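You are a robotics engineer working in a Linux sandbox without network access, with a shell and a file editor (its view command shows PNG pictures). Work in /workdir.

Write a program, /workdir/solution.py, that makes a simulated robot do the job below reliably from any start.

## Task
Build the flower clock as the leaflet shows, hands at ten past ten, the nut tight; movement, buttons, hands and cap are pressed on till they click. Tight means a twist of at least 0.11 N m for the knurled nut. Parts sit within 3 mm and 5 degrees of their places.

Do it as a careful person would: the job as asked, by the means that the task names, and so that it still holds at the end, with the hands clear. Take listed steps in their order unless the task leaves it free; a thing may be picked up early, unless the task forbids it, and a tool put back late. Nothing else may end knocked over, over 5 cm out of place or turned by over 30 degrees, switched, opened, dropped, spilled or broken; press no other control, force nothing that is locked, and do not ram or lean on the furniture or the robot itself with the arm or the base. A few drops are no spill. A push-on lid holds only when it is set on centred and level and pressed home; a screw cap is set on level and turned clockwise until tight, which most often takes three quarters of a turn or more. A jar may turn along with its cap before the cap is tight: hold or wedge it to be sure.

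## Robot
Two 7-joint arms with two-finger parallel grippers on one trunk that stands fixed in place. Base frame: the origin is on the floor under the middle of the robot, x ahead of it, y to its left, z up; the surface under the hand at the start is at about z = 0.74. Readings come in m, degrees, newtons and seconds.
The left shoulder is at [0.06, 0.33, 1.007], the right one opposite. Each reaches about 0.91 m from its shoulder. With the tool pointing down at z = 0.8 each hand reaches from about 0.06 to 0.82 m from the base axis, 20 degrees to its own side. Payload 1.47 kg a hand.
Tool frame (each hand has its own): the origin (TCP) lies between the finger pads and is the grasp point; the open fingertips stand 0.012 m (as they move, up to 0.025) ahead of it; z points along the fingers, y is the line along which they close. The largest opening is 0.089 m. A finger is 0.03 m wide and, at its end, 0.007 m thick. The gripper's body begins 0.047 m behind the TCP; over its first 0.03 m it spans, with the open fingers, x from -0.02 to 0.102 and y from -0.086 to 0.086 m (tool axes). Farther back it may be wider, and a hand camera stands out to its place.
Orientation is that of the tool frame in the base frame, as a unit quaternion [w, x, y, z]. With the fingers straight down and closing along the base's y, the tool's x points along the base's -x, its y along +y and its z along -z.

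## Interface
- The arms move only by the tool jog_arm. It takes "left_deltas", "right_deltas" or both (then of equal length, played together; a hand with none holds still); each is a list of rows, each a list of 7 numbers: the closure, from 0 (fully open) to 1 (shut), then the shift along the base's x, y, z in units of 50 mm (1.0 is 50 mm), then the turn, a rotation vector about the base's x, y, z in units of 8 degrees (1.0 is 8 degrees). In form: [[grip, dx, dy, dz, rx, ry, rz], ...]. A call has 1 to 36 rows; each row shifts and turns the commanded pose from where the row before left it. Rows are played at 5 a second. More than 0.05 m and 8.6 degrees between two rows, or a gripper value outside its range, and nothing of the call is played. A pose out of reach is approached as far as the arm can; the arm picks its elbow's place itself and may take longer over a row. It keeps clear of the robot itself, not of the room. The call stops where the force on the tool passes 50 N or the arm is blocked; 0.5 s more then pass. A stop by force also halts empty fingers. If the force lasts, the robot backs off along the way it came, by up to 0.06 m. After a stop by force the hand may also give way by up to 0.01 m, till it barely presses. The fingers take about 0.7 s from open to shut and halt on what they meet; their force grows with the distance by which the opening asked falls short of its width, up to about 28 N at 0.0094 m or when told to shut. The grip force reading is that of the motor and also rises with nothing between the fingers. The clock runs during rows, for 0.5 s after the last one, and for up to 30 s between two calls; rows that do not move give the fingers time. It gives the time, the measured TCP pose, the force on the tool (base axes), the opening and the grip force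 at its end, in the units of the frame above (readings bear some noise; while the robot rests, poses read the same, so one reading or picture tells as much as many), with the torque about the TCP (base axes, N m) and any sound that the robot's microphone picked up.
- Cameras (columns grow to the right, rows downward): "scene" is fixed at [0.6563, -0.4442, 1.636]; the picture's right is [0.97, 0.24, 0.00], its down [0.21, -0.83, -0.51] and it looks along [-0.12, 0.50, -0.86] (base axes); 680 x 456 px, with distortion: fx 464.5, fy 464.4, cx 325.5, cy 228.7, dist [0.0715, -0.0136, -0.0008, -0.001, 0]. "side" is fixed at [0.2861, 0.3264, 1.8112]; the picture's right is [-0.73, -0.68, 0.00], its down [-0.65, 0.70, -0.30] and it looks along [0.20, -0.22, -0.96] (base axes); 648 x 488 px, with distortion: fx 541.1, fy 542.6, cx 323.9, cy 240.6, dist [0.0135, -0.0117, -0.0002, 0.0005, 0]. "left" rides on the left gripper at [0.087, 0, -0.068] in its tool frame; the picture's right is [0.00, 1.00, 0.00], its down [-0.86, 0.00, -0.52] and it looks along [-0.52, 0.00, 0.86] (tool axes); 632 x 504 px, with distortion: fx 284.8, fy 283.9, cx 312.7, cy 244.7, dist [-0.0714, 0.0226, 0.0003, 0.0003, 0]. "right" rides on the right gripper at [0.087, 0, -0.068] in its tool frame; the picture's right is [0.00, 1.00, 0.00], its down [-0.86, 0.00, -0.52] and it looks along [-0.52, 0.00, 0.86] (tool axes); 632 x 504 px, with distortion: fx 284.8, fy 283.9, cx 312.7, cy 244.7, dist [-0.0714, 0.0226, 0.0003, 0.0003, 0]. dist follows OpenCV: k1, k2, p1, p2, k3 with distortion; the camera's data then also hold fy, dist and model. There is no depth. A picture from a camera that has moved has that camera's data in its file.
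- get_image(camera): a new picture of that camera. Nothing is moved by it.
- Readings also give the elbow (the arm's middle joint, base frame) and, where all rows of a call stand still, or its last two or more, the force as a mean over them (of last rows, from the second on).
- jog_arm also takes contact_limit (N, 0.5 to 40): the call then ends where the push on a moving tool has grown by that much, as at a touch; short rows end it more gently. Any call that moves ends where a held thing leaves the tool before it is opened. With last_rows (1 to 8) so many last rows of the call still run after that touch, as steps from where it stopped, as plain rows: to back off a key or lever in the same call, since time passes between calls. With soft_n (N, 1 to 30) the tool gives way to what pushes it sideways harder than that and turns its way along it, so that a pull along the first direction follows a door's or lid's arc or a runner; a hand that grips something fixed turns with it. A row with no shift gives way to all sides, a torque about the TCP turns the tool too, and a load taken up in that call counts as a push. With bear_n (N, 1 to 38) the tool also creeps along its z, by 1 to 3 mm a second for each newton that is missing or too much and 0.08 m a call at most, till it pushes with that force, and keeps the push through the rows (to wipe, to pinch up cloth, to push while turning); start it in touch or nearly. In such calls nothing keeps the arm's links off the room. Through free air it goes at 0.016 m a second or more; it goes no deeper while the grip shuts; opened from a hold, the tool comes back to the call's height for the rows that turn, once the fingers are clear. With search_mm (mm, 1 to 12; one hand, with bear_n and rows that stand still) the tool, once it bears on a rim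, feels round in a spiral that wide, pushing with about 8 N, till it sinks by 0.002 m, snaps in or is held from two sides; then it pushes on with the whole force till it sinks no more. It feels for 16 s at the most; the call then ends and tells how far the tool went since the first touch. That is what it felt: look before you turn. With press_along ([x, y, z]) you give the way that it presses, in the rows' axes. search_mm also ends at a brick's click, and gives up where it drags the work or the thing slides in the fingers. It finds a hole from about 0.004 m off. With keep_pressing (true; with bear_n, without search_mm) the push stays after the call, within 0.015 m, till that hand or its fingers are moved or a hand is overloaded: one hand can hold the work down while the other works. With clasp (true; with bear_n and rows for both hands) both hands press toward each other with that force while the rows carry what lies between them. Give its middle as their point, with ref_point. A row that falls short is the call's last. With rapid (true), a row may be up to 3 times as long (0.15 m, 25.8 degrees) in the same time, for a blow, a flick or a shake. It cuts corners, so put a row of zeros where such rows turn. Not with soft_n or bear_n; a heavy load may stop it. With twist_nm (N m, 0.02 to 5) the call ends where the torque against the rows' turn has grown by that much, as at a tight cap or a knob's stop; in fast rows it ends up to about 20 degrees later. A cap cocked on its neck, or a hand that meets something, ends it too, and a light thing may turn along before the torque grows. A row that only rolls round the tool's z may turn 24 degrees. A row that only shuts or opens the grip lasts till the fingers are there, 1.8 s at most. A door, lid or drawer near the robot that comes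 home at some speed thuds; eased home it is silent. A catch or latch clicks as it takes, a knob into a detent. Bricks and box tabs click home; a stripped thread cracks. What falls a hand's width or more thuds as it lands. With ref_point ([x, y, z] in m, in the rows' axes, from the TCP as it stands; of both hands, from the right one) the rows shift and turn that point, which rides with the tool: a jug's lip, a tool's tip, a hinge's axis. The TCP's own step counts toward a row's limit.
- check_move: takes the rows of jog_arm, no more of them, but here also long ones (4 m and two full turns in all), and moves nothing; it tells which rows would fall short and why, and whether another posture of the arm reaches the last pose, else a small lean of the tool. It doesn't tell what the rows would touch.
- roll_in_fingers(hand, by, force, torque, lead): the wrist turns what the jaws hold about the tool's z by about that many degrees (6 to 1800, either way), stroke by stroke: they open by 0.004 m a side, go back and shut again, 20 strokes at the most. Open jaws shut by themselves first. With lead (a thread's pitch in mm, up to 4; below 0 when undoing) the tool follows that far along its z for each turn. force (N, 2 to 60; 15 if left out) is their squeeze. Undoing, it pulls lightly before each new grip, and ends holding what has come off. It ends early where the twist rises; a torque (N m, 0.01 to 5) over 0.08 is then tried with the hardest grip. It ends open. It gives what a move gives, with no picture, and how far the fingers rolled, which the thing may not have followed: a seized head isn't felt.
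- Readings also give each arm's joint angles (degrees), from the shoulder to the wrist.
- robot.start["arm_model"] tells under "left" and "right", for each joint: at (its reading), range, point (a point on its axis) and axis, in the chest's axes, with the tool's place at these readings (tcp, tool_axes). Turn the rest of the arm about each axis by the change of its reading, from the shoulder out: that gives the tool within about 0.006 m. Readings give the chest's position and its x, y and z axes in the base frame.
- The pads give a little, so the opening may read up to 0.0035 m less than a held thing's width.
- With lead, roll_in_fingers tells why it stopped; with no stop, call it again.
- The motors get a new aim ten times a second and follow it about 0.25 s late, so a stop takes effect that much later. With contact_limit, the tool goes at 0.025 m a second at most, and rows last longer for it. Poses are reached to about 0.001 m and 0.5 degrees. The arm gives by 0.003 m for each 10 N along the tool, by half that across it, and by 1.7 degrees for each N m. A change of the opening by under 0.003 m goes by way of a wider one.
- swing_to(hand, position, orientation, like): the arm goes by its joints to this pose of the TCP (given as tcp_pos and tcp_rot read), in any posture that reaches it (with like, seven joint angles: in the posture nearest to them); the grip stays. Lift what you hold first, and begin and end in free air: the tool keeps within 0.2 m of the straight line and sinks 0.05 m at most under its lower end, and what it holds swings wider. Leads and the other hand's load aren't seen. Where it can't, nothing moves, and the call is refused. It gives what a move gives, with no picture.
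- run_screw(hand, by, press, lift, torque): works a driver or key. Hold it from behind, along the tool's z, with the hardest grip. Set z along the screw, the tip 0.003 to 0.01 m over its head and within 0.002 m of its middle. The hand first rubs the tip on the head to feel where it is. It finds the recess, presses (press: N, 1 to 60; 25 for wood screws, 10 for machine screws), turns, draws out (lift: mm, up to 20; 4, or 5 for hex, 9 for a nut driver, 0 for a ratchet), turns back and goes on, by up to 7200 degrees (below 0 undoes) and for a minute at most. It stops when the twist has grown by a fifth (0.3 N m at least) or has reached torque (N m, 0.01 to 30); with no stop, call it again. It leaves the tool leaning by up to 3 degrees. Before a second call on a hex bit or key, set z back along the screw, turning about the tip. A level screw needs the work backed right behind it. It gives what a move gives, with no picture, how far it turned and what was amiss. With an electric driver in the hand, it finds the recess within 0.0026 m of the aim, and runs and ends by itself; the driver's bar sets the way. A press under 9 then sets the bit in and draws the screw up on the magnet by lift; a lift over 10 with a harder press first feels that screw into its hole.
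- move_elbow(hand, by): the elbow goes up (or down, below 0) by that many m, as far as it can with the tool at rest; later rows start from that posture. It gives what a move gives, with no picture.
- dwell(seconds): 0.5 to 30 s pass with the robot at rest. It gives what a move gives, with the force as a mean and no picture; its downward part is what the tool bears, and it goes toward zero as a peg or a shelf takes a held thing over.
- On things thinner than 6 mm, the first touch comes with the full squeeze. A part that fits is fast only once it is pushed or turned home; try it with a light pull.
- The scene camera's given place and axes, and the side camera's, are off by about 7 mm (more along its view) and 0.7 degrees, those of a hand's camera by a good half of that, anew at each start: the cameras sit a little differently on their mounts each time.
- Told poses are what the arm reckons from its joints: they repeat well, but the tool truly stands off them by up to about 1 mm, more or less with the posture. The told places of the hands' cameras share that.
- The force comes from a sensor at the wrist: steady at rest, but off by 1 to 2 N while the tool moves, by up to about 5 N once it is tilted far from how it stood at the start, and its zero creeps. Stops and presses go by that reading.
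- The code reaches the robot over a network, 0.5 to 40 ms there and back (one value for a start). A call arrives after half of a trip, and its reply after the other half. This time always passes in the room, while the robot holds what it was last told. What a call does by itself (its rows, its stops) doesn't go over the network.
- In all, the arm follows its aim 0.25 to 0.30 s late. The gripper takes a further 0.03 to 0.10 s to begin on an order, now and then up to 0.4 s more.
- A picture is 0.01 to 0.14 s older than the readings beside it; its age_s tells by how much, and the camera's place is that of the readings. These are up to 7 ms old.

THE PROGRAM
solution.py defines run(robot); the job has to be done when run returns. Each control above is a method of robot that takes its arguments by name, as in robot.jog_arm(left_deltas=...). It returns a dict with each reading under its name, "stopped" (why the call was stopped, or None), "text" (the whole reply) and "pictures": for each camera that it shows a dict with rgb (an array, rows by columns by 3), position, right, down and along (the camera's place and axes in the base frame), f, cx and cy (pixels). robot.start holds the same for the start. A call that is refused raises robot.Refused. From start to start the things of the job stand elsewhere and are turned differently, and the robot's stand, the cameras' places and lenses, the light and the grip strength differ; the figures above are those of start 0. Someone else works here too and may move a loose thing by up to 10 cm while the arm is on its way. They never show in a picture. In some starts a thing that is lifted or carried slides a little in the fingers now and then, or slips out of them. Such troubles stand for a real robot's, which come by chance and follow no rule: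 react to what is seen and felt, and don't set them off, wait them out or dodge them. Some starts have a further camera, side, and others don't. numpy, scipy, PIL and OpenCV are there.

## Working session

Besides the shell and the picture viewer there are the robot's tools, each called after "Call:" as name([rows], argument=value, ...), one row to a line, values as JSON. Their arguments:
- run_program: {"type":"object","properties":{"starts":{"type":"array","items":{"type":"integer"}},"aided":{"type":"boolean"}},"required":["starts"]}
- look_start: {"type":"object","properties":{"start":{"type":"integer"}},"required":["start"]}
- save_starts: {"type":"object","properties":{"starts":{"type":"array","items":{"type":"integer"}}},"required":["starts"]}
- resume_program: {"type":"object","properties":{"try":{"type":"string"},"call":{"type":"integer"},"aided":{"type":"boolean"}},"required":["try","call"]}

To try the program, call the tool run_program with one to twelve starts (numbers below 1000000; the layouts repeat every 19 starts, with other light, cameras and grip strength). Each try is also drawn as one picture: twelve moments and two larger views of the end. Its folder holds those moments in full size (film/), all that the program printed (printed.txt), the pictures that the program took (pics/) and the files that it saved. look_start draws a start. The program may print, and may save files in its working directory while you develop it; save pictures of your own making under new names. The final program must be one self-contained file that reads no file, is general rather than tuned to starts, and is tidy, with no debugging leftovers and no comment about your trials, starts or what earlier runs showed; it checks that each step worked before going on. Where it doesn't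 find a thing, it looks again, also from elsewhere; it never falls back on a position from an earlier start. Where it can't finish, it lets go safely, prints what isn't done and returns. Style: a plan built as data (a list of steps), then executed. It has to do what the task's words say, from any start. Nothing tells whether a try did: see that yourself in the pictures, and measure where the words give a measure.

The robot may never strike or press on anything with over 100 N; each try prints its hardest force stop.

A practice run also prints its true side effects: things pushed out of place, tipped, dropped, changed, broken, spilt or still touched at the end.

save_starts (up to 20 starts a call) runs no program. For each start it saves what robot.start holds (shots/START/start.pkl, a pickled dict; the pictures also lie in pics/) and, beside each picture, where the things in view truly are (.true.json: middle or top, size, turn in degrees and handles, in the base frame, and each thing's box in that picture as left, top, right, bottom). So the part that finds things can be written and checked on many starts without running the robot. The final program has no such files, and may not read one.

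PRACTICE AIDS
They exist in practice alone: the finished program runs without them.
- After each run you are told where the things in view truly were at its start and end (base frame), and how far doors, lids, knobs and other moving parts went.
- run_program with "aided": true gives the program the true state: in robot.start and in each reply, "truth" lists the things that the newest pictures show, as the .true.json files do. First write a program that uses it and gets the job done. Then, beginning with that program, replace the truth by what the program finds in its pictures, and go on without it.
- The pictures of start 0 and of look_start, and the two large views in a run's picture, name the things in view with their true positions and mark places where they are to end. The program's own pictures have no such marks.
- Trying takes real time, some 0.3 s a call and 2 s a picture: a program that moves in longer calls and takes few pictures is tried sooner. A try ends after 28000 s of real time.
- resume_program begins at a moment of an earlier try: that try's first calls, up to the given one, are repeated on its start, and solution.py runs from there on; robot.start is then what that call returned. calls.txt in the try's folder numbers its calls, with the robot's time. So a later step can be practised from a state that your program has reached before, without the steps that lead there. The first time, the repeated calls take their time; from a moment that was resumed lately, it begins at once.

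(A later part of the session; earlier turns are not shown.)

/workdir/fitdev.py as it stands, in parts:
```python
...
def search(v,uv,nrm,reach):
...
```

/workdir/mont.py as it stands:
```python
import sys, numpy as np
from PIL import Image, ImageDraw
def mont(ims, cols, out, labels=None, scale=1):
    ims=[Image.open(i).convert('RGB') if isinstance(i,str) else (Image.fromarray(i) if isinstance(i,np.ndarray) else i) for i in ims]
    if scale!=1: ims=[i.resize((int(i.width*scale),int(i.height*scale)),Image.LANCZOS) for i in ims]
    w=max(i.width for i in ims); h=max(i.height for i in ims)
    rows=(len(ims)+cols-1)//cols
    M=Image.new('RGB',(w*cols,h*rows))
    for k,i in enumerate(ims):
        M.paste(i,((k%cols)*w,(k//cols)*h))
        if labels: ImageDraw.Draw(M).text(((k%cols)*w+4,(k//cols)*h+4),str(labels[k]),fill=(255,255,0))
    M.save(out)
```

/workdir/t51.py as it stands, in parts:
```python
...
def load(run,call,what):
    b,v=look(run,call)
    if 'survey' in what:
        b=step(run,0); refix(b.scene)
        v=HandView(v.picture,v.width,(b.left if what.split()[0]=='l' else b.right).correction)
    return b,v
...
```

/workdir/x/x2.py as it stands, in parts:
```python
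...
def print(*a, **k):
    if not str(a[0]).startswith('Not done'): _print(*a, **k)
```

View /workdir/v/a.png

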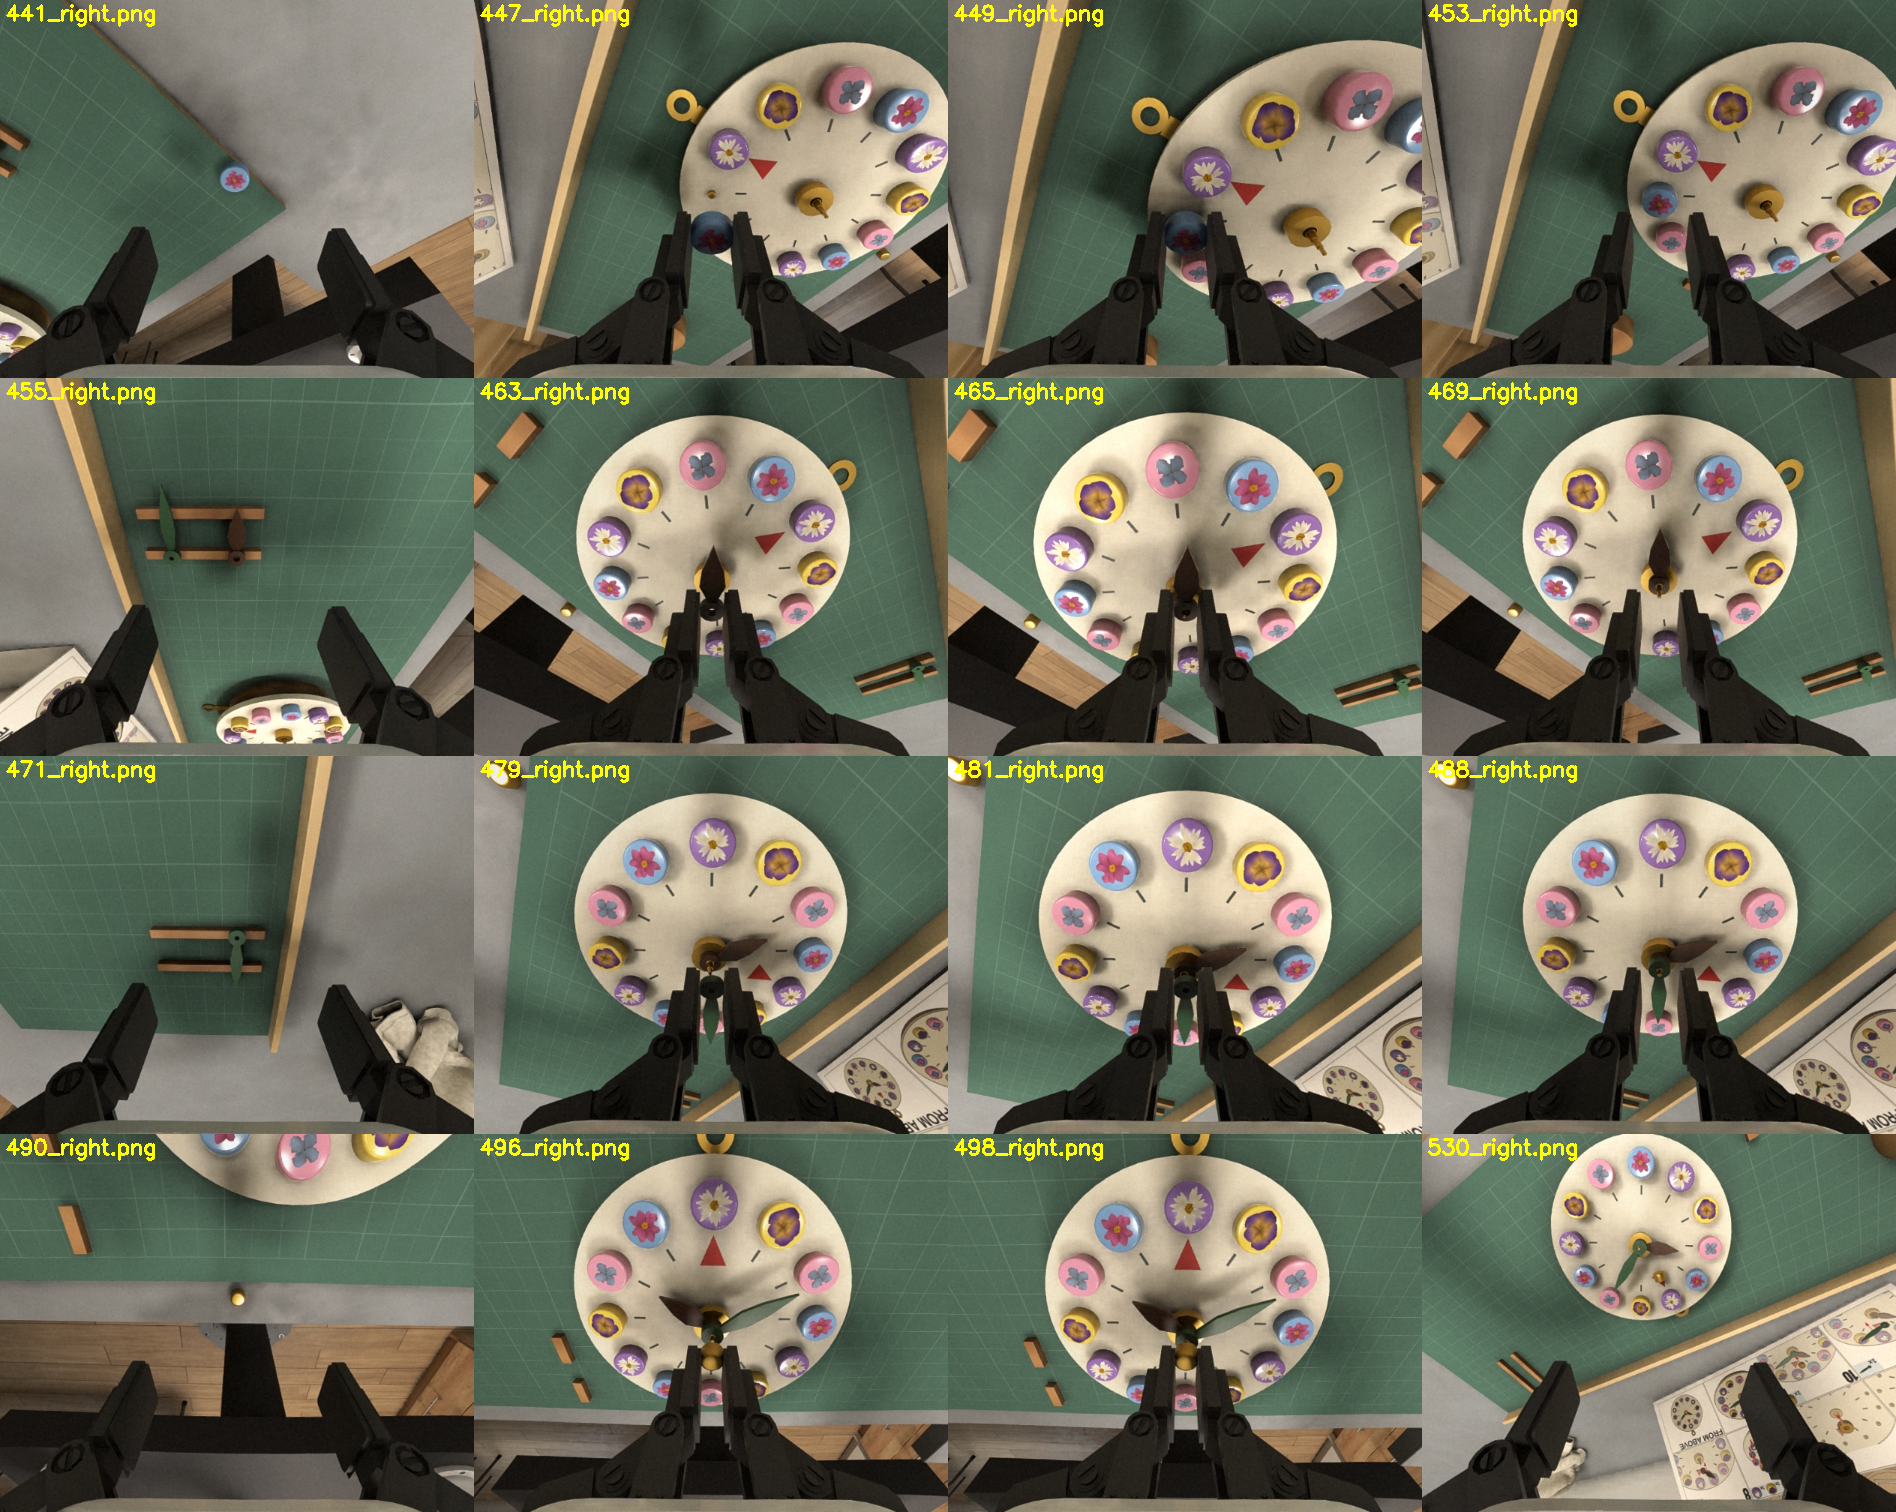

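```bash
cd /workdir && python - <<'E'
import cv2,numpy as np,glob,json
def pics(s): return sorted(glob.glob(f'runs/035_start{s}/pics/*.png'),key=lambda s:int(s.split('/')[-1].split('_')[0]))
sel=[f'runs/035_start77/pics/{n}_right.png' for n in (496,498,572,574,582)]+[f'runs/035_start76/pics/{n}.png' for n in ('477_right','479_right','486_right','504_left','506_left')]
for s in (69,70,72,73,74): sel+=pics(s)[-2:-1]
t=[]
for f in sel:
    im=cv2.imread(f)[235:355,265:365]; im=cv2.resize(im,None,fx=4,fy=4,interpolation=cv2.INTER_CUBIC); im=(255*(im/255.)**.6).astype(np.uint8)
    j=json.load(open(f[:-3]+'json')); 
    cv2.putText(im,f.split('start')[1].replace('/pics',''),(5,20),0,.6,(0,0,255),2); t.append(im)
    print(f, np.round(j['position'],4), np.round(j['along'],3))
cv2.imwrite('v/a.png',np.vstack([np.hstack(t[i:i+5]) for i in range(0,15,5)]))
E
cat runs/035_start77/pics/498_right.json; cat dv.py
```

```text
runs/035_start77/pics/496_right.png [0.6726 0.0198 0.9119] [-0.517  0.004 -0.856]
runs/035_start77/pics/498_right.png [0.6737 0.0199 0.9075] [-0.517  0.005 -0.856]
runs/035_start77/pics/572_right.png [ 0.6747 -0.0014  0.9127] [-0.494  0.134 -0.859]
runs/035_start77/pics/574_right.png [ 0.6737 -0.0029  0.9082] [-0.494  0.135 -0.859]
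runs/035_start77/pics/582_right.png [ 0.6739 -0.0015  0.9023] [-0.495  0.131 -0.859]
runs/035_start76/pics/477_right.png [0.4932 0.1923 0.913 ] [ 0.268 -0.44  -0.857]
runs/035_start76/pics/479_right.png [0.4925 0.1929 0.9062] [ 0.267 -0.439 -0.858]
runs/035_start76/pics/486_right.png [0.4135 0.0513 0.9098] [ 0.252 -0.448 -0.858]
runs/035_start76/pics/504_left.png [0.4793 0.0587 0.9117] [ 0.358  0.376 -0.855]
runs/035_start76/pics/506_left.png [0.4795 0.0582 0.9064] [ 0.358  0.375 -0.855]
runs/035_start69/pics/495_right.png [0.6145 0.0358 0.9069] [-0.515  0.034 -0.856]
runs/035_start70/pics/514_left.png [0.6634 0.0597 0.9071] [-0.455 -0.247 -0.856]
runs/035_start72/pics/485_left.png [0.5839 0.1102 0.9066] [-0.516  0.063 -0.854]
runs/035_start73/pics/549_right.png [ 0.7176 -0.0775  0.9073] [-0.44   0.271 -0.856]
runs/035_start74/pics/505_left.png [0.7237 0.113  0.9036] [-0.447 -0.249 -0.859]
{"position": [0.6737, 0.0199, 0.9075], "right": [-0.0041, -1.0, -0.0035], "down": [-0.8561, 0.0016, 0.5169], "along": [-0.5169, 0.005, -0.856], "f": 284.8, "cx": 312.7, "cy": 244.7, "fy": 283.9, "dist": [-0.0714, 0.0226, 0.0003, 0.0003, 0], "model": "radial", "age_s": 0.024}"""dev: reload a look from a run"""
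from lab import *
exec(open('/workdir/src/z_dev.py').read().split('_LOG = [None]')[0]+"\nclass Tap: pass\n")
def look(run,call):
    b=loads(open(f'/workdir/runs/{run}/look{call}.z','rb').read())
    k=[int(l.split('#')[1]) for l in open(f'/workdir/runs/{run}/log.txt') if l.startswith(f'{call} ') and 'get_image' in l][0]
    f=sorted((x for x in glob.glob(f'/workdir/runs/{run}/pics/*.png') if '/000_' not in x),key=lambda x:int(x.split('/')[-1].split('_')[0]))
    f=f[k-1+len(f)-sum('get_image' in l for l in open(f'/workdir/runs/{run}/log.txt'))]
    j=json.load(open(f[:-4]+'.json')); j['rgb']=cv2.imread(f)[...,::-1]
    return b,HandView(j,b.arm.width,b.arm.correction)
def mm(p): return '(' + ' '.join(f'{x * 1000:.1f}' for x in p) + ')'
def ps(p): return f'{mm(p.p)} y{p.yaw:.1f} t{p.tilt:.1f}'
_look=look
def look(run,call):
    b,v=_look(run,call); sc=b.scene
    b.searches=b.set_downs=0
    if sc.clock is not None and b.fitted: sc.clock.kind=assembly(b.base,b.fitted)
    if sc.leaflet:
        x, y, _ = np.moveaxis(sc.leaflet.inverse()(GRID), -1, 0); depth, half_width, top = LEAFLET[3]
        sc.fixed = stamp((sc.leaflet.p[2] + np.maximum(1 - abs(x / depth - 1), 0) * top * (abs(y) < half_width)).astype(np.float32), map(sc.board, [MAT] + FIXTURES))
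    return b,v
def crop(v,solids,at,r=60,size=300):
    uv=v.project(at).astype(int); bx=[max(uv[0]-r,0),max(uv[1]-r,0),uv[0]+r,uv[1]+r]
    return cv2.resize(draw(v,solids,size,box=bx),(size,size))
def show(ims,n=5,f='v/a.png'):
    ims=list(ims); ims+=[ims[0]*0]*(-len(ims)%n if len(ims)>n else 0)
    cv2.imwrite('/workdir/'+f,np.vstack([np.hstack(ims[i:i+n]) for i in range(0,len(ims),n)])[...,::-1])
def refix(sc):
    x, y, _ = np.moveaxis(sc.leaflet.inverse()(GRID), -1, 0); depth, half_width, top = LEAFLET[3]
    sc.fixed = stamp((sc.leaflet.p[2] + np.maximum(1 - abs(x / depth - 1), 0) * top * (abs(y) < half_width)).astype(np.float32), map(sc.board, [MAT] + FIXTURES))
def step(run,n):
    b,_,_=loads(open(f'/workdir/runs/{run}/step{n}.z','rb').read()); return b
def raw(v,at,r=50,size=380):
    uv=v.project(np.asarray(at,float)); M=np.array([[size/(2*r),0,size/2-uv[0]*size/(2*r)],[0,size/(2*r),size/2-uv[1]*size/(2*r)]])
    return cv2.warpAffine(v.rgb,M,(size,size),flags=cv2.INTER_CUBIC)
```

View /workdir/v/a.png

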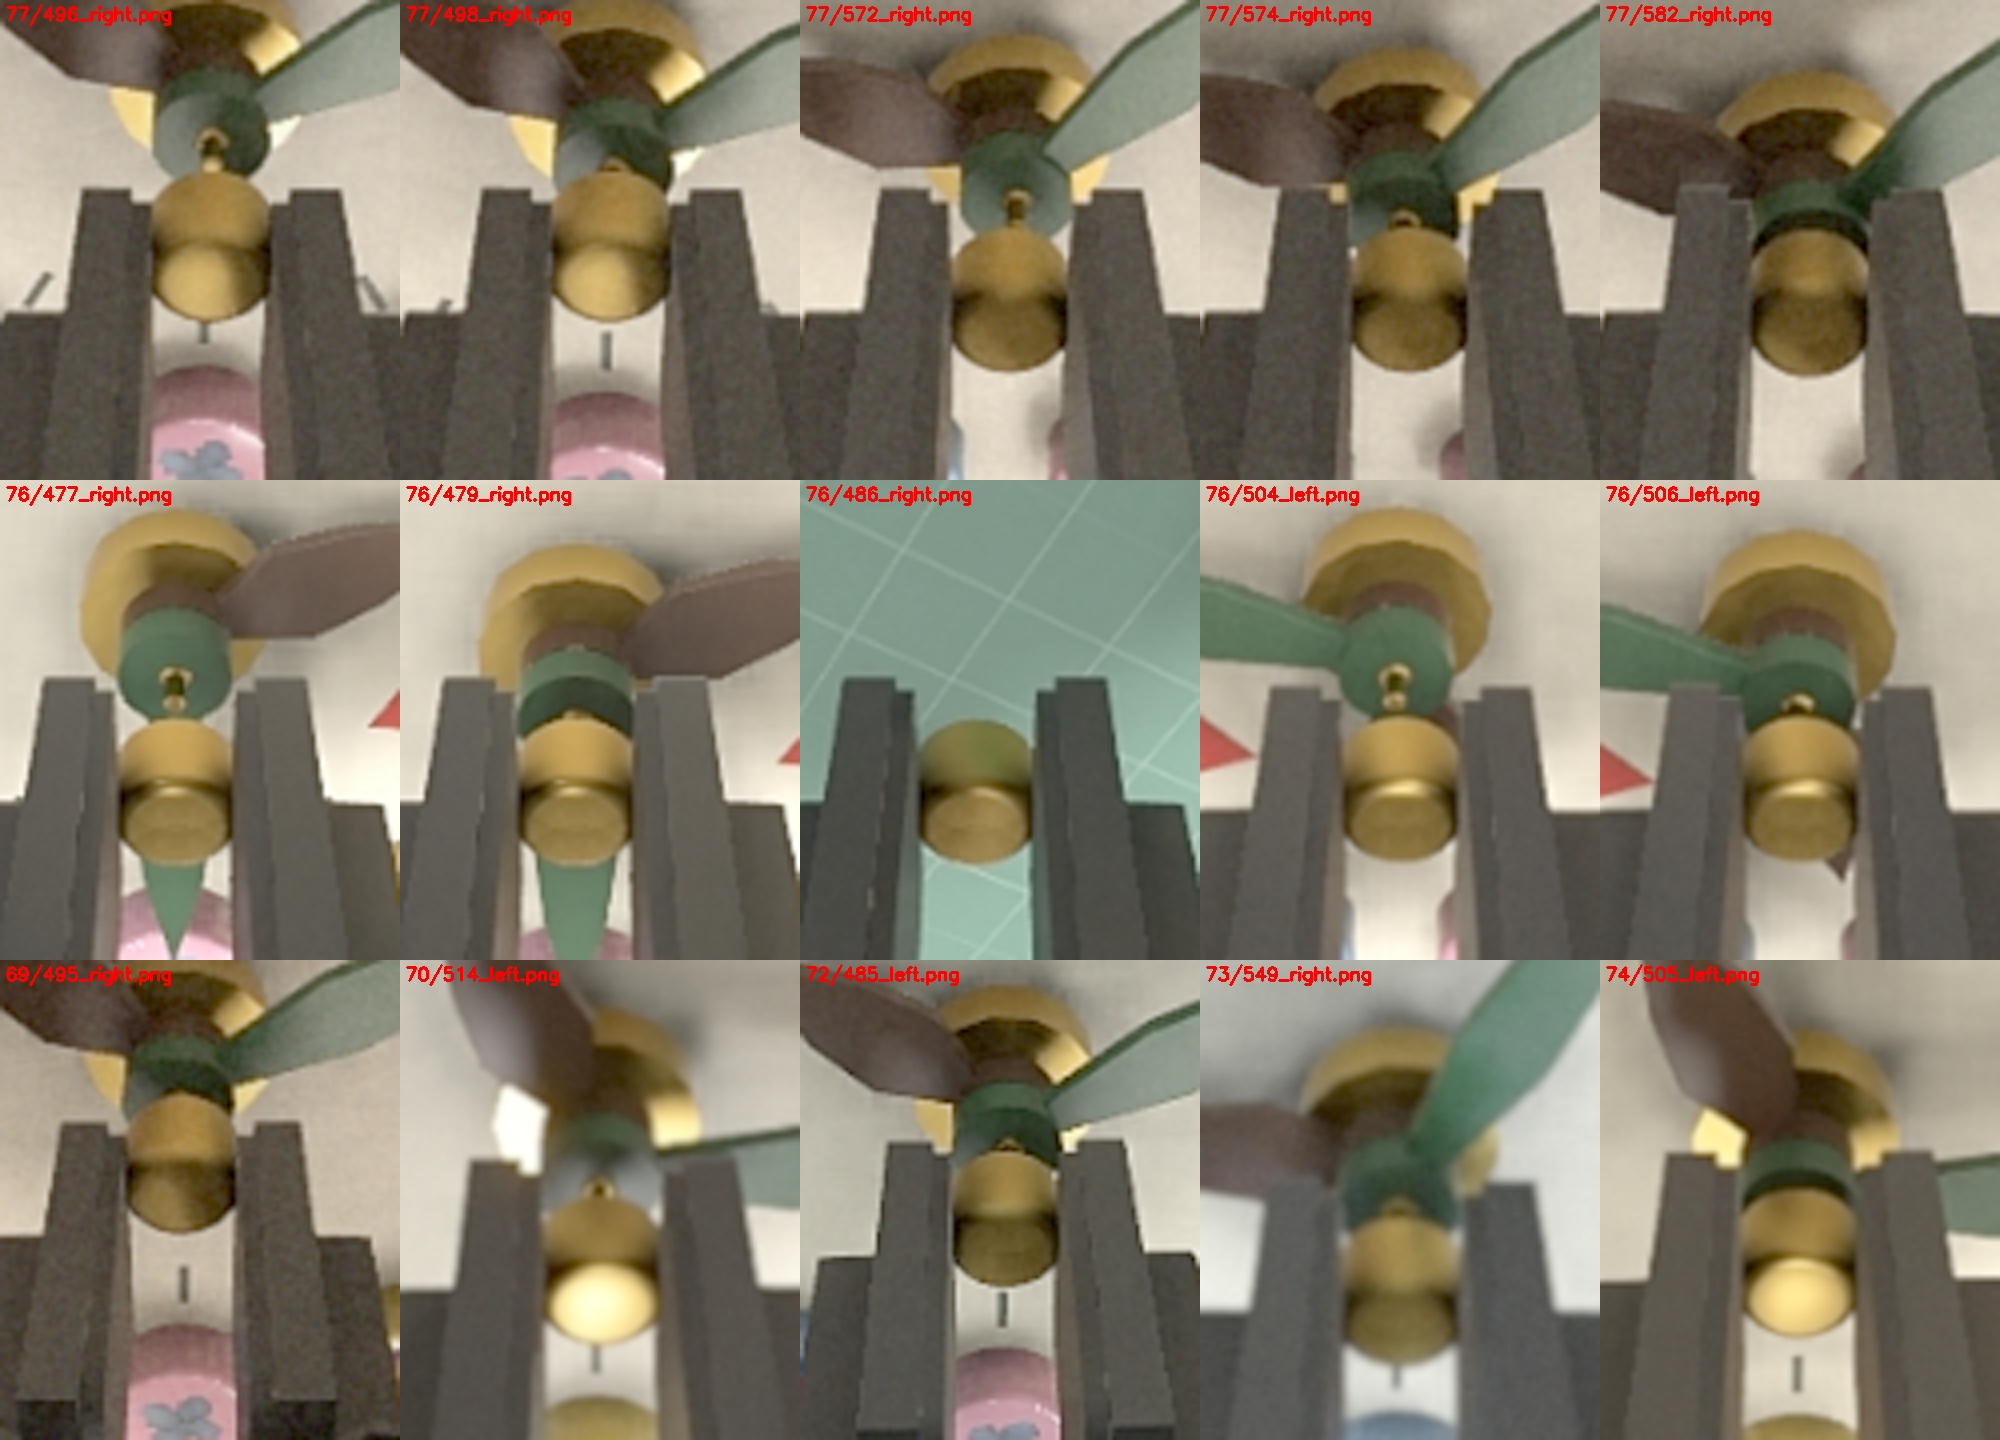

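```bash
cd /workdir; for d in runs/031_start* runs/030_start* runs/029_start*; do [ -f $d/log.txt ] || continue; grep -q "=== step 19" $d/log.txt || continue; echo "## $d"; sed -n '/=== step 19/,$p' $d/log.txt | python -c "
import sys,re
out=[]
for l in sys.stdin:
    if 'plan_grasp' in l: g=re.search(r'cap (\(.*?\)).*in(\(.*?\))',l); last=g and g.group(1)+' in'+g.group(2)
    if 'close_on' in l and 'grasp' in l: out.append(last)
    if 'see_load' in l: sl=re.search(r'd\(.*?\)',l).group(0)
    if 'settles.feel' in l or 'press.feel' in l:
        m=re.search(r'd\((.*?)\).*-> \((.*?)\) F\[(.*?)\]',l); out.append(f\"{sl} {'S' if 'settles' in l else 'P'} dz{m.group(1).split()[2]} F{m.group(3).split(',')[2]} {'stop' if 'touch' in l or 'contact' in l.split('->')[1] else ''} {'SNAP' if 'snap' in l else ''}\")
    if ' gap ' in l and out and ' S ' in out[-1] and 'gap' not in out[-1]: out[-1]+=' gap'+l.split(':')[1].split('off')[0]
    if 'weave' in l: out.append('W')
print(' | '.join(map(str,out))[:420])
"; done
```

```text
## runs/031_start54
(787.4 182.1 745.9) in(3.8 0.0 30.2) | (557.2 -158.1 751.1) in(-12.6 -0.0 26.3) | (561.6 -161.0 748.3) in(0.0 0.0 28.0) | d(-0.5 -0.1 -0.2) S dz-12.3 F 1.0   gap 2.8  | W | d(-0.5 -0.1 -0.2) S dz-6.3 F 1.0   gap -0.5  | d(-0.5 -0.1 -0.2) P dz-7.5 F 1.1   | d(-0.5 -0.1 -0.2) P dz-13.0 F 0.1  SNAP
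## runs/031_start55
(527.2 297.3 749.0) in(0.0 0.0 27.9) | d(-0.4 -0.0 -0.3) S dz-12.4 F 1.1   gap 0.6  | d(-0.4 -0.0 -0.3) P dz-7.5 F 1.6   | d(-0.4 -0.0 -0.3) P dz-13.0 F -1.0  SNAP
## runs/031_start56
(692.7 253.3 748.9) in(0.0 0.0 27.9) | d(-0.4 -0.0 -0.1) S dz-13.0 F 0.9   gap 0.5  | d(-0.4 -0.0 -0.1) P dz-7.5 F 1.2   | d(-0.4 -0.0 -0.1) P dz-13.0 F -0.2  SNAP
## runs/031_start57
(361.4 143.2 740.5) in(0.0 0.0 27.9) | d(0.2 -0.1 -0.1) S dz-13.1 F 0.7   gap 0.7  | d(0.2 -0.1 -0.1) P dz-7.5 F 0.5   | d(0.2 -0.1 -0.1) P dz-13.0 F -0.1  SNAP
## runs/031_start58
(426.2 51.1 739.7) in(9.0 0.0 27.9) | d(-0.8 -0.0 -0.2) S dz-12.6 F 0.9   gap -0.4  | d(-0.8 -0.0 -0.2) P dz-7.5 F 0.9   | d(-0.8 -0.0 -0.2) P dz-13.0 F -1.2  SNAP
## runs/031_start59
(398.4 307.8 748.9) in(0.0 -0.0 27.9) | d(-1.1 -0.1 -0.1) S dz-12.6 F 0.4   gap 3.4  | W | d(-1.1 -0.1 -0.1) S dz-8.4 F 0.9   gap 3.5  | d(-0.2 -0.4 0.1) S dz-7.8 F 0.6   gap 0.2  | d(-0.2 -0.4 0.1) P dz-7.5 F 0.7   | d(-0.2 -0.4 0.1) P dz-13.0 F -1.3  SNAP
## runs/031_start60
(755.9 332.3 749.3) in(0.0 0.0 27.9) | (557.6 -63.4 749.3) in(0.0 -0.0 27.9) | d(0.8 -0.1 0.1) S dz-11.8 F 1.4   gap 4.4  | W | d(0.8 -0.1 0.1) S dz-7.2 F 1.4   gap 1.1  | d(0.8 -0.1 0.1) P dz-7.5 F 1.6   | d(0.8 -0.1 0.1) P dz-13.0 F 0.5  SNAP
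## runs/031_start61
(663.1 276.3 749.1) in(0.0 0.0 27.9) | d(-0.4 -0.1 -0.2) S dz-12.7 F 0.5   gap 3.7  | W | d(-0.4 -0.1 -0.2) S dz-6.2 F -0.1   gap 0.7  | d(-0.4 -0.1 -0.2) P dz-7.5 F 0.1   | d(-0.4 -0.1 -0.2) P dz-13.0 F -1.7  SNAP
## runs/031_start62
(714.9 355.7 749.2) in(0.0 0.0 27.9) | d(-0.6 -0.5 0.1) S dz-12.8 F 0.6   gap 0.6  | d(-0.6 -0.5 0.1) P dz-7.5 F 0.6   | d(-0.6 -0.5 0.1) P dz-13.0 F -1.1  SNAP
## runs/031_start63
(725.7 273.2 749.2) in(0.0 0.0 27.9) | d(-0.3 -0.0 -0.1) S dz-12.7 F 0.2   gap 3.4  | W | d(-0.3 -0.0 -0.1) S dz-7.1 F 0.1   gap 0.3  | d(-0.3 -0.0 -0.1) P dz-7.5 F 0.2   | d(-0.3 -0.0 -0.1) P dz-13.0 F -1.0  SNAP
## runs/031_start64
(452.2 203.3 749.0) in(0.0 0.0 27.9) | d(-0.2 -0.1 -0.3) S dz-12.8 F 1.4   gap 0.6  | d(-0.2 -0.1 -0.3) P dz-7.5 F 1.5   | d(-0.2 -0.1 -0.3) P dz-13.0 F -0.6  SNAP
## runs/031_start68
(541.1 320.3 748.0) in(0.0 0.0 28.5) | d(-0.2 -0.2 -0.3) S dz-12.9 F 0.8   gap 2.8  | W | d(-0.2 -0.2 -0.3) S dz-7.8 F 1.2   gap 2.8  | d(-0.2 -0.2 -0.4) S dz-7.9 F 1.3   gap 2.9  | W | d(-0.2 -0.2 -0.4) S dz-7.2 F 0.6   gap -0.1  | d(-0.2 -0.2 -0.4) P dz-7.5 F 0.8   | d(-0.2 -0.2 -0.4) P dz-13.0 F -0.8  SNAP
```

```bash
cd /workdir && for s in 54 68 59 63; do sed -n '/=== step 19/,$p' runs/031_start$s/log.txt | tail -42 | grep -v "see_clock\|seen_at" | head -30 | cut -c1-230; echo; done
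```

```text
467 771s r take.set_down.move 4r d(0.7 -0.2 -48.4) a0  -> (545.8 -156.4 795.2) F[0.8, -0.5, 1.9] Tz0.01 w12.7 g28.6 q10,140  
468 773s r take.set_down.feel 10r d(0.0 0.0 -26.0) a0 {'contact_limit': 2.0} -> (545.8 -156.7 779.3) F[0.9, -0.3, 2.4] Tz0.01 w12.7 g28.3 q10,142 stopped in row 8 (right hand): the force on the tool changed 
469 774s r take.set_down.release.open_to 1r d(0.0 0.0 0.0) a0  -> (545.8 -156.7 779.2) F[0.7, -0.5, 2.1] Tz0.01 w20.0 g0.1 q10,142  
   plan_grasp 0.2s: cap (556.6 -159.8 752.8) y-21.6 t0.0 s2.00: right grip (556.6 -159.8 780.7) yaw 158 lean 0 in(0.0 0.0 27.9) ground False play 0.006
470 777s r inspect.look_from.go.travel 12r d(10.0 -3.6 63.4) a48  -> (555.6 -160.5 843.1) F[-0.4, -0.4, 0.3] Tz-0.02 w88.8 g0.1 q23,48  
471 r take.inspect.look_from.look get_image #106
472 778s r inspect.look_from.go.travel 5r d(0.0 0.3 1.0) a32  -> (555.6 -160.4 843.7) F[-0.2, -0.5, 1.1] Tz0.01 w88.8 g0.1 q15,54  
473 r take.inspect.look_from.look get_image #107
   inspect 0.3s: cap (556.6 -159.8 752.8) y-21.6 t0.0 s2.00 -> cap (561.6 -161.0 748.3) y0.1 t0.0 s0.77
   plan_grasp 0.2s: cap (561.6 -161.0 748.3) y0.1 t0.0 s0.77: right grip (561.6 -161.0 776.3) yaw -180 lean 0 in(0.0 0.0 28.0) ground True play 0.006
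474 781s r take.grasp.go.travel 6r d(5.1 -0.8 -2.6) a24  -> (560.1 -160.3 840.9) F[-0.7, -0.5, 0.3] Tz-0.02 w24.8 g0.0 q25,27  
475 783s r take.grasp.move 4r d(0.6 -1.1 -50.9) a0  -> (561.4 -162.2 789.6) F[-0.4, -0.7, 0.5] Tz-0.02 w24.8 g0.2 q23,29  
476 785s r take.grasp.feel 8r d(-0.7 0.8 -13.6) a0 {'contact_limit': 2.0} -> (560.4 -161.8 776.8) F[-0.6, -0.5, 0.3] Tz-0.02 w24.8 g0.0 q22,30  
477 786s r take.grasp.close_on 1r d(0.0 0.0 0.0) a0  -> (560.4 -161.8 776.7) F[-0.7, -0.6, 0.3] Tz-0.02 w12.7 g27.6 q22,30  
478 788s r _br.bring.go.travel 10r d(80.2 136.8 68.7) a1  -> (639.9 -24.3 845.3) F[-0.8, -0.5, 0.5] Tz-0.02 w12.7 g27.5 q23,38  
479 r _br.bring.line_up.look get_image #108
   see_load 0.1s: True d(-0.4 -0.1 -0.1) t0.0 y-0.0 world (640.9 -23.9 817.1) y-1.1 t0.0 [1.0, 0.86, 0.88, 0.0]
   gap 0.0s: 13.0 off (-1.0 0.8 13.0)
480 790s r _br.bring.feel 4r d(1.0 -0.8 -5.5) a0 {'contact_limit': 2.0} -> (641.7 -25.9 839.3) F[-0.8, -0.3, 0.3] Tz-0.02 w12.7 g28.3 q23,38  
481 r lower.line_up.look get_image #109
   see_load 0.1s: True d(-0.5 -0.1 -0.2) t0.0 y-0.0 world (642.2 -25.6 811.0) y-1.2 t0.0 [1.0, 0.88, 0.82, 0.0]
   gap 0.0s: 7.3 off (0.4 -0.9 7.3)
482 792s r lower.settles.feel 9r d(-0.4 0.9 -12.3) a0 {'contact_limit': 7} -> (641.4 -24.0 834.8) F[-0.7, -0.4, 1.0] Tz-0.02 w12.7 g27.9 q23,38 stopped in row 8 (right hand): the force on the tool changed 
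   gap 0.0s: 2.8 off (0.3 1.1 2.8)
483 793s r lower.wiggle.shift 2r d(-0.3 -0.2 -1.6) a0  -> (641.2 -24.2 834.8) F[-0.6, 0.0, 3.2] Tz-0.02 w12.7 g27.3 q23,38  
484 800s r lower.wiggle.weave 32r d(-0.0 0.0 0.0) a0 {'contact_limit': 5} -> (640.5 -24.7 833.3) F[-0.7, -1.5, -0.2] Tz-0.02 w12.7 g27.3 q23,38  
   gap 0.0s: 1.3 off (-0.6 0.4 1.3)
485 802s r lower.settles.feel 5r d(0.0 0.0 -6.3) a0 {'contact_limit': 7} -> (640.7 -24.5 831.5) F[-0.8, -1.2, 1.0] Tz-0.02 w12.7 g28.6 q23,38 stopped in row 5 (right hand): the force on the tool changed 
   gap 0.0s: -0.5 off (-0.4 0.6 -0.5)
486 803s r press.feel 5r d(-1.5 -0.8 -7.5) a0 {'contact_limit': 5.0} -> (640.7 -24.5 831.5) F[-0.8, -1.0, 1.1] Tz-0.02 w12.7 g27.9 q22,38 stopped in row 3 (right hand): the force on the tool changed 

514 851s l take.grasp.close_on 1r d(0.0 0.0 0.0) a0  -> (542.3 319.4 776.8) F[-0.2, -0.1, 0.1] Tz0.03 w12.8 g27.6 q11,67  
515 854s l _br.bring.go.travel 13r d(110.2 -254.0 69.0) a3  -> (651.9 65.1 844.6) F[-0.3, -0.2, 0.1] Tz0.03 w12.8 g27.5 q16,88  
516 l _br.bring.line_up.look get_image #110
   see_load 0.1s: True d(-0.3 -0.1 -0.1) t0.0 y-0.0 world (650.8 65.9 816.1) y-3.1 t0.2 [1.9, 0.81, 0.89, 0.0]
   gap 0.0s: 12.9 off (1.4 -3.2 12.9)
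517 856s l _br.bring.feel 4r d(-1.4 3.2 -5.4) a0 {'contact_limit': 2.0} -> (650.7 68.9 839.4) F[-0.3, 0.0, 0.0] Tz0.03 w12.8 g28.0 q16,88  
518 l lower.line_up.look get_image #111
   see_load 0.1s: True d(-0.2 -0.2 -0.3) t0.0 y-0.0 world (649.8 69.5 811.0) y-3.0 t0.2 [1.9, 0.94, 0.89, 0.0]
   gap 0.0s: 7.9 off (0.3 0.6 7.9)
519 858s l lower.settles.feel 9r d(-0.3 -0.6 -12.9) a0 {'contact_limit': 7} -> (650.9 67.4 834.3) F[-0.1, 0.1, 0.8] Tz0.04 w12.8 g27.4 q16,88 stopped in row 8 (left hand): the force on the tool changed  
   gap 0.0s: 2.8 off (0.4 -0.8 2.8)
520 859s l lower.wiggle.shift 2r d(-0.3 0.1 -1.6) a0  -> (650.6 67.7 834.3) F[-0.1, -0.4, 3.0] Tz0.03 w12.8 g28.2 q16,88  
521 866s l lower.wiggle.weave 32r d(-0.0 0.0 0.0) a0 {'contact_limit': 5} -> (650.4 67.9 834.3) F[0.1, -0.7, 3.0] Tz0.04 w12.8 g27.3 q16,88  
   gap 0.0s: 2.8 off (0.0 -0.3 2.8)
522 868s l lower.settles.feel 5r d(0.0 0.0 -7.8) a0 {'contact_limit': 7} -> (650.6 67.9 834.3) F[-0.2, -0.3, 1.2] Tz0.03 w12.8 g27.6 q16,88 stopped in row 4 (left hand): the force on the tool changed  
   gap 0.0s: 2.8 off (0.1 -0.3 2.8)
523 869s l lower.caught 4r d(0.0 0.0 3.0) a0  -> (650.4 68.2 836.8) F[-0.2, 0.2, 0.0] Tz0.03 w12.8 g28.2 q16,88  
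524 871s l lower.caught.shift 2r d(0.0 0.0 -3.0) a0  -> (650.6 68.0 834.2) F[-0.6, 0.1, 2.1] Tz0.04 w12.8 g27.7 q16,88  
525 l lower.line_up.look get_image #112
   see_load 0.1s: True d(-0.2 -0.2 -0.4) t0.0 y-0.0 world (649.6 69.0 806.0) y-3.0 t0.2 [1.4, 1.0, 0.91, 0.0]
   gap 0.0s: 2.9 off (0.1 -0.1 2.9)
526 872s l lower.settles.feel 6r d(-0.1 0.1 -7.9) a0 {'contact_limit': 7} -> (650.8 67.9 834.2) F[0.1, -0.4, 1.3] Tz0.04 w12.8 g28.3 q16,88 stopped in row 5 (left hand): the force on the tool changed  
   gap 0.0s: 2.9 off (0.2 -0.4 2.9)
527 874s l lower.wiggle.shift 2r d(-0.3 0.1 -1.6) a0  -> (649.6 68.1 833.0) F[-0.7, -1.2, 0.0] Tz0.03 w12.8 g28.3 q16,88  
528 881s l lower.wiggle.weave 32r d(-0.0 -0.0 0.0) a0 {'contact_limit': 5} -> (649.9 68.1 833.5) F[-0.4, -0.3, -0.1] Tz0.03 w12.8 g27.7 q15,88  
   gap 0.0s: 2.2 off (-0.7 -0.2 2.2)
529 883s l lower.settles.feel 5r d(0.0 0.0 -7.2) a0 {'contact_limit': 7} -> (649.8 67.8 831.2) F[-0.6, 0.1, 0.6] Tz0.03 w12.8 g28.1 q15,88 stopped in row 5 (left hand): the force on the tool changed  
   gap 0.0s: -0.1 off (-0.8 -0.5 -0.1)
530 884s l press.feel 5r d(-1.5 0.7 -7.5) a0 {'contact_limit': 5.0} -> (649.7 67.8 831.2) F[-0.3, -0.1, 0.8] Tz0.03 w12.8 g27.7 q15,88 stopped in row 4 (left hand): the force on the tool changed  
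531 886s l press.feel 8r d(-2.6 1.2 -13.0) a0 {'contact_limit': 10.0} -> (649.4 68.2 830.0) F[-0.8, 0.2, -0.8] Tz0.04 w12.8 g27.7 q15,88 stopped in row 6 (left hand): the force on the tool changed  snap

437 735s l take.grasp.feel 8r d(-0.1 -0.2 -13.5) a0 {'contact_limit': 2.0} -> (398.3 306.8 777.5) F[-0.1, 0.1, 0.2] Tz-0.01 w24.8 g0.1 q22,34  
438 736s l take.grasp.close_on 1r d(0.0 0.0 0.0) a0  -> (398.2 306.8 777.5) F[-0.1, 0.0, 0.1] Tz-0.01 w12.8 g27.6 q22,34  
439 739s l _br.bring.go.travel 12r d(101.3 -184.0 67.9) a1  -> (499.8 122.1 845.0) F[-0.5, 0.1, 0.0] Tz-0.01 w12.8 g28.0 q31,61  
440 l _br.bring.line_up.look get_image #101
   see_load 0.1s: True d(-1.0 -0.1 -0.0) t0.0 y-0.0 world (498.5 122.9 816.6) y-1.3 t0.2 [17.5, 0.54, 0.76, 0.0]
   gap 0.0s: 13.0 off (0.1 -4.3 13.0)
441 741s l _br.bring.feel 4r d(-0.1 4.3 -5.5) a0 {'contact_limit': 2.0} -> (499.5 127.3 839.5) F[0.1, -0.1, -0.2] Tz0.0 w12.8 g27.3 q30,61  
442 l lower.line_up.look get_image #102
   see_load 0.1s: True d(-1.1 -0.1 -0.1) t0.0 y-0.0 world (498.3 127.9 811.1) y-1.3 t0.1 [19.8, 0.57, 0.71, 0.0]
   gap 0.0s: 7.6 off (-0.3 0.7 7.6)
443 743s l lower.settles.feel 9r d(0.3 -0.7 -12.6) a0 {'contact_limit': 7} -> (500.6 125.8 835.3) F[-0.2, 0.5, 0.4] Tz0.0 w12.8 g27.9 q30,62 stopped in row 7 (left hand): the force on the tool changed  
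   gap 0.0s: 3.4 off (0.8 -0.8 3.4)
444 744s l lower.wiggle.shift 2r d(-0.3 0.2 -1.6) a0  -> (499.7 126.1 835.4) F[0.1, -0.2, 3.4] Tz0.0 w12.8 g28.0 q30,61  
445 751s l lower.wiggle.weave 32r d(-0.0 0.0 0.0) a0 {'contact_limit': 5} -> (499.7 126.2 835.3) F[-1.0, 0.1, 4.0] Tz0.0 w12.8 g27.8 q30,61  
   gap 0.0s: 3.4 off (-0.1 -0.4 3.4)
446 752s l lower.settles.feel 6r d(0.0 0.0 -8.4) a0 {'contact_limit': 7} -> (500.1 126.3 835.4) F[0.3, -0.2, 0.9] Tz-0.01 w12.8 g27.5 q30,61 stopped in row 4 (left hand): the force on the tool changed  
   gap 0.0s: 3.5 off (0.3 -0.3 3.5)
447 753s l lower.caught 4r d(0.0 0.0 3.0) a0  -> (499.7 126.4 837.9) F[-0.1, 0.1, 0.0] Tz-0.01 w12.8 g27.7 q30,61  
448 754s l lower.caught.shift 2r d(0.0 0.0 -3.0) a0  -> (500.0 126.3 835.3) F[-0.2, 0.2, 1.2] Tz0.0 w12.8 g28.1 q30,61  
449 l lower.line_up.look get_image #103
   see_load 0.1s: True d(-0.2 -0.3 0.1) t0.0 y-0.0 world (499.8 127.9 806.8) y-1.3 t0.2 [1.4, 0.78, 0.8, 0.0]
450 756s l lower.line_up.move 2r d(-1.1 -0.5 0.0) a0  -> (498.3 126.0 835.1) F[0.3, -0.1, -0.3] Tz-0.01 w12.8 g28.2 q30,61  
451 l lower.line_up.look get_image #104
   see_load 0.1s: True d(-0.2 -0.4 0.1) t0.0 y-0.0 world (497.8 127.5 806.1) y-1.3 t0.2 [1.3, 0.76, 0.76, 0.0]
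   gap 0.0s: 2.8 off (-0.7 0.1 2.8)
452 757s l lower.settles.feel 6r d(0.7 -0.1 -7.8) a0 {'contact_limit': 7} -> (499.0 125.9 832.2) F[-0.2, 0.0, 0.6] Tz-0.02 w12.8 g27.9 q30,62 stopped in row 6 (left hand): the force on the tool changed  
   gap 0.0s: 0.2 off (-0.0 -0.1 0.2)
453 759s l press.feel 5r d(-1.5 0.7 -7.5) a0 {'contact_limit': 5.0} -> (499.0 125.9 832.2) F[-0.1, 0.4, 0.7] Tz0.0 w12.8 g28.4 q30,62 stopped in row 3 (left hand): the force on the tool changed  
454 760s l press.feel 8r d(-2.6 1.2 -13.0) a0 {'contact_limit': 10.0} -> (498.5 125.9 831.2) F[-0.5, 0.1, -1.3] Tz-0.01 w12.8 g27.8 q29,62 stopped in row 5 (left hand): the force on the tool changed  snap
455 761s l release.open_to 1r d(0.0 0.0 0.0) a0  -> (498.7 126.0 832.2) F[0.2, -0.1, -0.1] Tz0.0 w20.0 g0.1 q30,62  

=== step 19 cap after call 434
   plan_grasp 0.1s: cap (722.8 275.6 749.3) y0.0 t0.0 s0.90: left grip (722.8 275.6 777.2) yaw -165 lean 0 in(-0.0 -0.0 27.9) ground False play 0.006
435 700s r use.park.swing.travel 3r d(0.0 0.0 68.1) a0  -> (592.6 69.0 910.4) F[0.3, 0.4, -0.2] Tz0.01 w20.8 g0.0 q13,-78  
436 703s r use.park.swing.swing swing_to #98  -> (340.9 -469.7 1000.2) F[0.3, 0.5, 0.0] Tz0.0 w20.8 g0.0 q-0,0  
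437 707s l inspect.look_from.go.travel 14r d(382.9 -192.8 -157.0) a11  -> (723.3 277.7 842.3) F[0.0, 0.2, -0.8] Tz0.01 w88.8 g0.0 q12,24  
438 l take.inspect.look_from.look get_image #99
439 710s l inspect.look_from.go.travel 11r d(-0.8 -0.8 0.7) a45  -> (722.2 277.2 842.8) F[0.2, 0.0, -0.2] Tz0.01 w88.8 g0.1 q4,66  
440 l take.inspect.look_from.look get_image #100
   inspect 0.4s: cap (722.8 275.6 749.3) y0.0 t0.0 s0.90 -> cap (725.7 273.2 749.2) y0.0 t0.0 s0.75
   plan_grasp 0.1s: cap (725.7 273.2 749.2) y0.0 t0.0 s0.75: left grip (725.7 273.2 777.1) yaw -180 lean 0 in(0.0 0.0 27.9) ground False play 0.006
441 713s l take.grasp.go.travel 13r d(3.1 -2.8 -1.3) a60  -> (725.7 273.3 841.7) F[0.1, -0.2, -0.8] Tz0.01 w24.8 g0.0 q15,11  
442 714s l take.grasp.move 4r d(-0.4 1.2 -50.8) a0  -> (724.5 275.1 790.5) F[0.4, -0.6, -0.5] Tz0.01 w24.8 g0.1 q14,11  
443 717s l take.grasp.feel 8r d(0.8 -0.6 -13.6) a0 {'contact_limit': 2.0} -> (725.8 274.5 777.8) F[0.1, -0.2, -0.4] Tz0.01 w24.8 g0.0 q14,11  
444 718s l take.grasp.close_on 1r d(0.0 0.0 0.0) a0  -> (725.8 274.5 777.8) F[0.3, -0.2, -0.3] Tz0.0 w12.7 g28.1 q14,11  
445 721s l _br.bring.go.travel 14r d(-133.6 -202.7 68.0) a1  -> (592.1 70.8 845.9) F[-0.3, -0.6, -0.5] Tz0.0 w12.7 g27.8 q21,33  
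446 l _br.bring.line_up.look get_image #101
   see_load 0.1s: True d(-0.4 0.0 -0.0) t0.0 y0.0 world (591.8 69.6 817.4) y-1.2 t0.2 [0.9, 0.76, 0.75, 0.0]
   gap 0.0s: 13.5 off (-2.1 1.5 13.5)
447 722s l _br.bring.feel 4r d(2.1 -1.5 -6.0) a0 {'contact_limit': 2.0} -> (594.1 70.3 840.0) F[0.4, -0.3, -0.6] Tz-0.01 w12.7 g28.3 q20,33  
448 l lower.line_up.look get_image #102
   see_load 0.1s: True d(-0.3 -0.0 -0.1) t0.0 y-0.0 world (593.9 68.5 811.3) y-1.2 t0.2 [21.1, 0.62, 0.89, 0.0]
   gap 0.0s: 7.7 off (0.2 0.8 7.7)
449 725s l lower.settles.feel 9r d(-0.2 -0.8 -12.7) a0 {'contact_limit': 7} -> (594.7 68.8 835.5) F[-0.2, -0.1, 0.2] Tz0.01 w12.7 g28.2 q20,33 stopped in row 8 (left hand): the force on the tool changed  
   gap 0.0s: 3.4 off (0.7 -0.3 3.4)
450 726s l lower.wiggle.shift 2r d(-0.3 0.2 -1.6) a0  -> (594.5 69.1 835.5) F[1.2, -1.1, 2.2] Tz0.0 w12.7 g28.3 q20,33  
451 732s l lower.wiggle.weave 32r d(-0.0 0.0 0.0) a0 {'contact_limit': 5} -> (593.6 69.2 834.2) F[-0.3, 0.3, -0.5] Tz0.0 w12.7 g27.2 q20,33  
   gap 0.0s: 2.1 off (-0.4 0.1 2.1)
452 734s l lower.settles.feel 5r d(0.0 0.0 -7.1) a0 {'contact_limit': 7} -> (593.6 69.1 832.4) F[0.0, -0.3, 0.1] Tz0.0 w12.7 g27.7 q20,33 stopped in row 5 (left hand): the force on the tool changed  
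   gap 0.0s: 0.3 off (-0.3 -0.0 0.3)
453 735s l press.feel 5r d(-1.5 0.7 -7.5) a0 {'contact_limit': 5.0} -> (593.6 69.1 832.4) F[0.2, 0.0, 0.2] Tz0.0 w12.7 g27.8 q20,33 stopped in row 3 (left hand): the force on the tool changed  
```

```bash
cd /workdir && python - <<'E'
import cv2,numpy as np,json
from lab import *
t=[]
for n,(x,y) in (('486_right',(290,230)),('529_right',(290,230)),('527_right',(305,265)),('535_left',(305,270))):
    f=f'runs/035_start71/pics/{n}.png'; j=json.load(open(f[:-3]+'json')); j['rgb']=cv2.imread(f)[...,::-1]
    im=cv2.resize(cv2.imread(f)[y-40:y+40,x-40:x+40],None,fx=6,fy=6,interpolation=cv2.INTER_CUBIC); t.append(im); print(n,j['position'])
cv2.imwrite('v/a.png',np.hstack(t))
E
python - <<'E'
import json,glob
for s in (14,33,52):
  for f in glob.glob(f'/workdir/shots/{s}/pics/*.true.json')[:1]:
    print(s,[ (t['name'],t['centre']) for t in json.load(open(f))['things'] if 'cap' in t['name'] or 'dial' in t['name']])
E
```

```text
486_right [0.2552, 0.031, 1.0164]
529_right [0.2538, 0.0318, 1.0153]
527_right [0.4336, -0.0129, 0.9418]
535_left [0.4336, -0.0109, 0.941]
14 [('clock dial', [0.502, 0.32, 0.774])]
```

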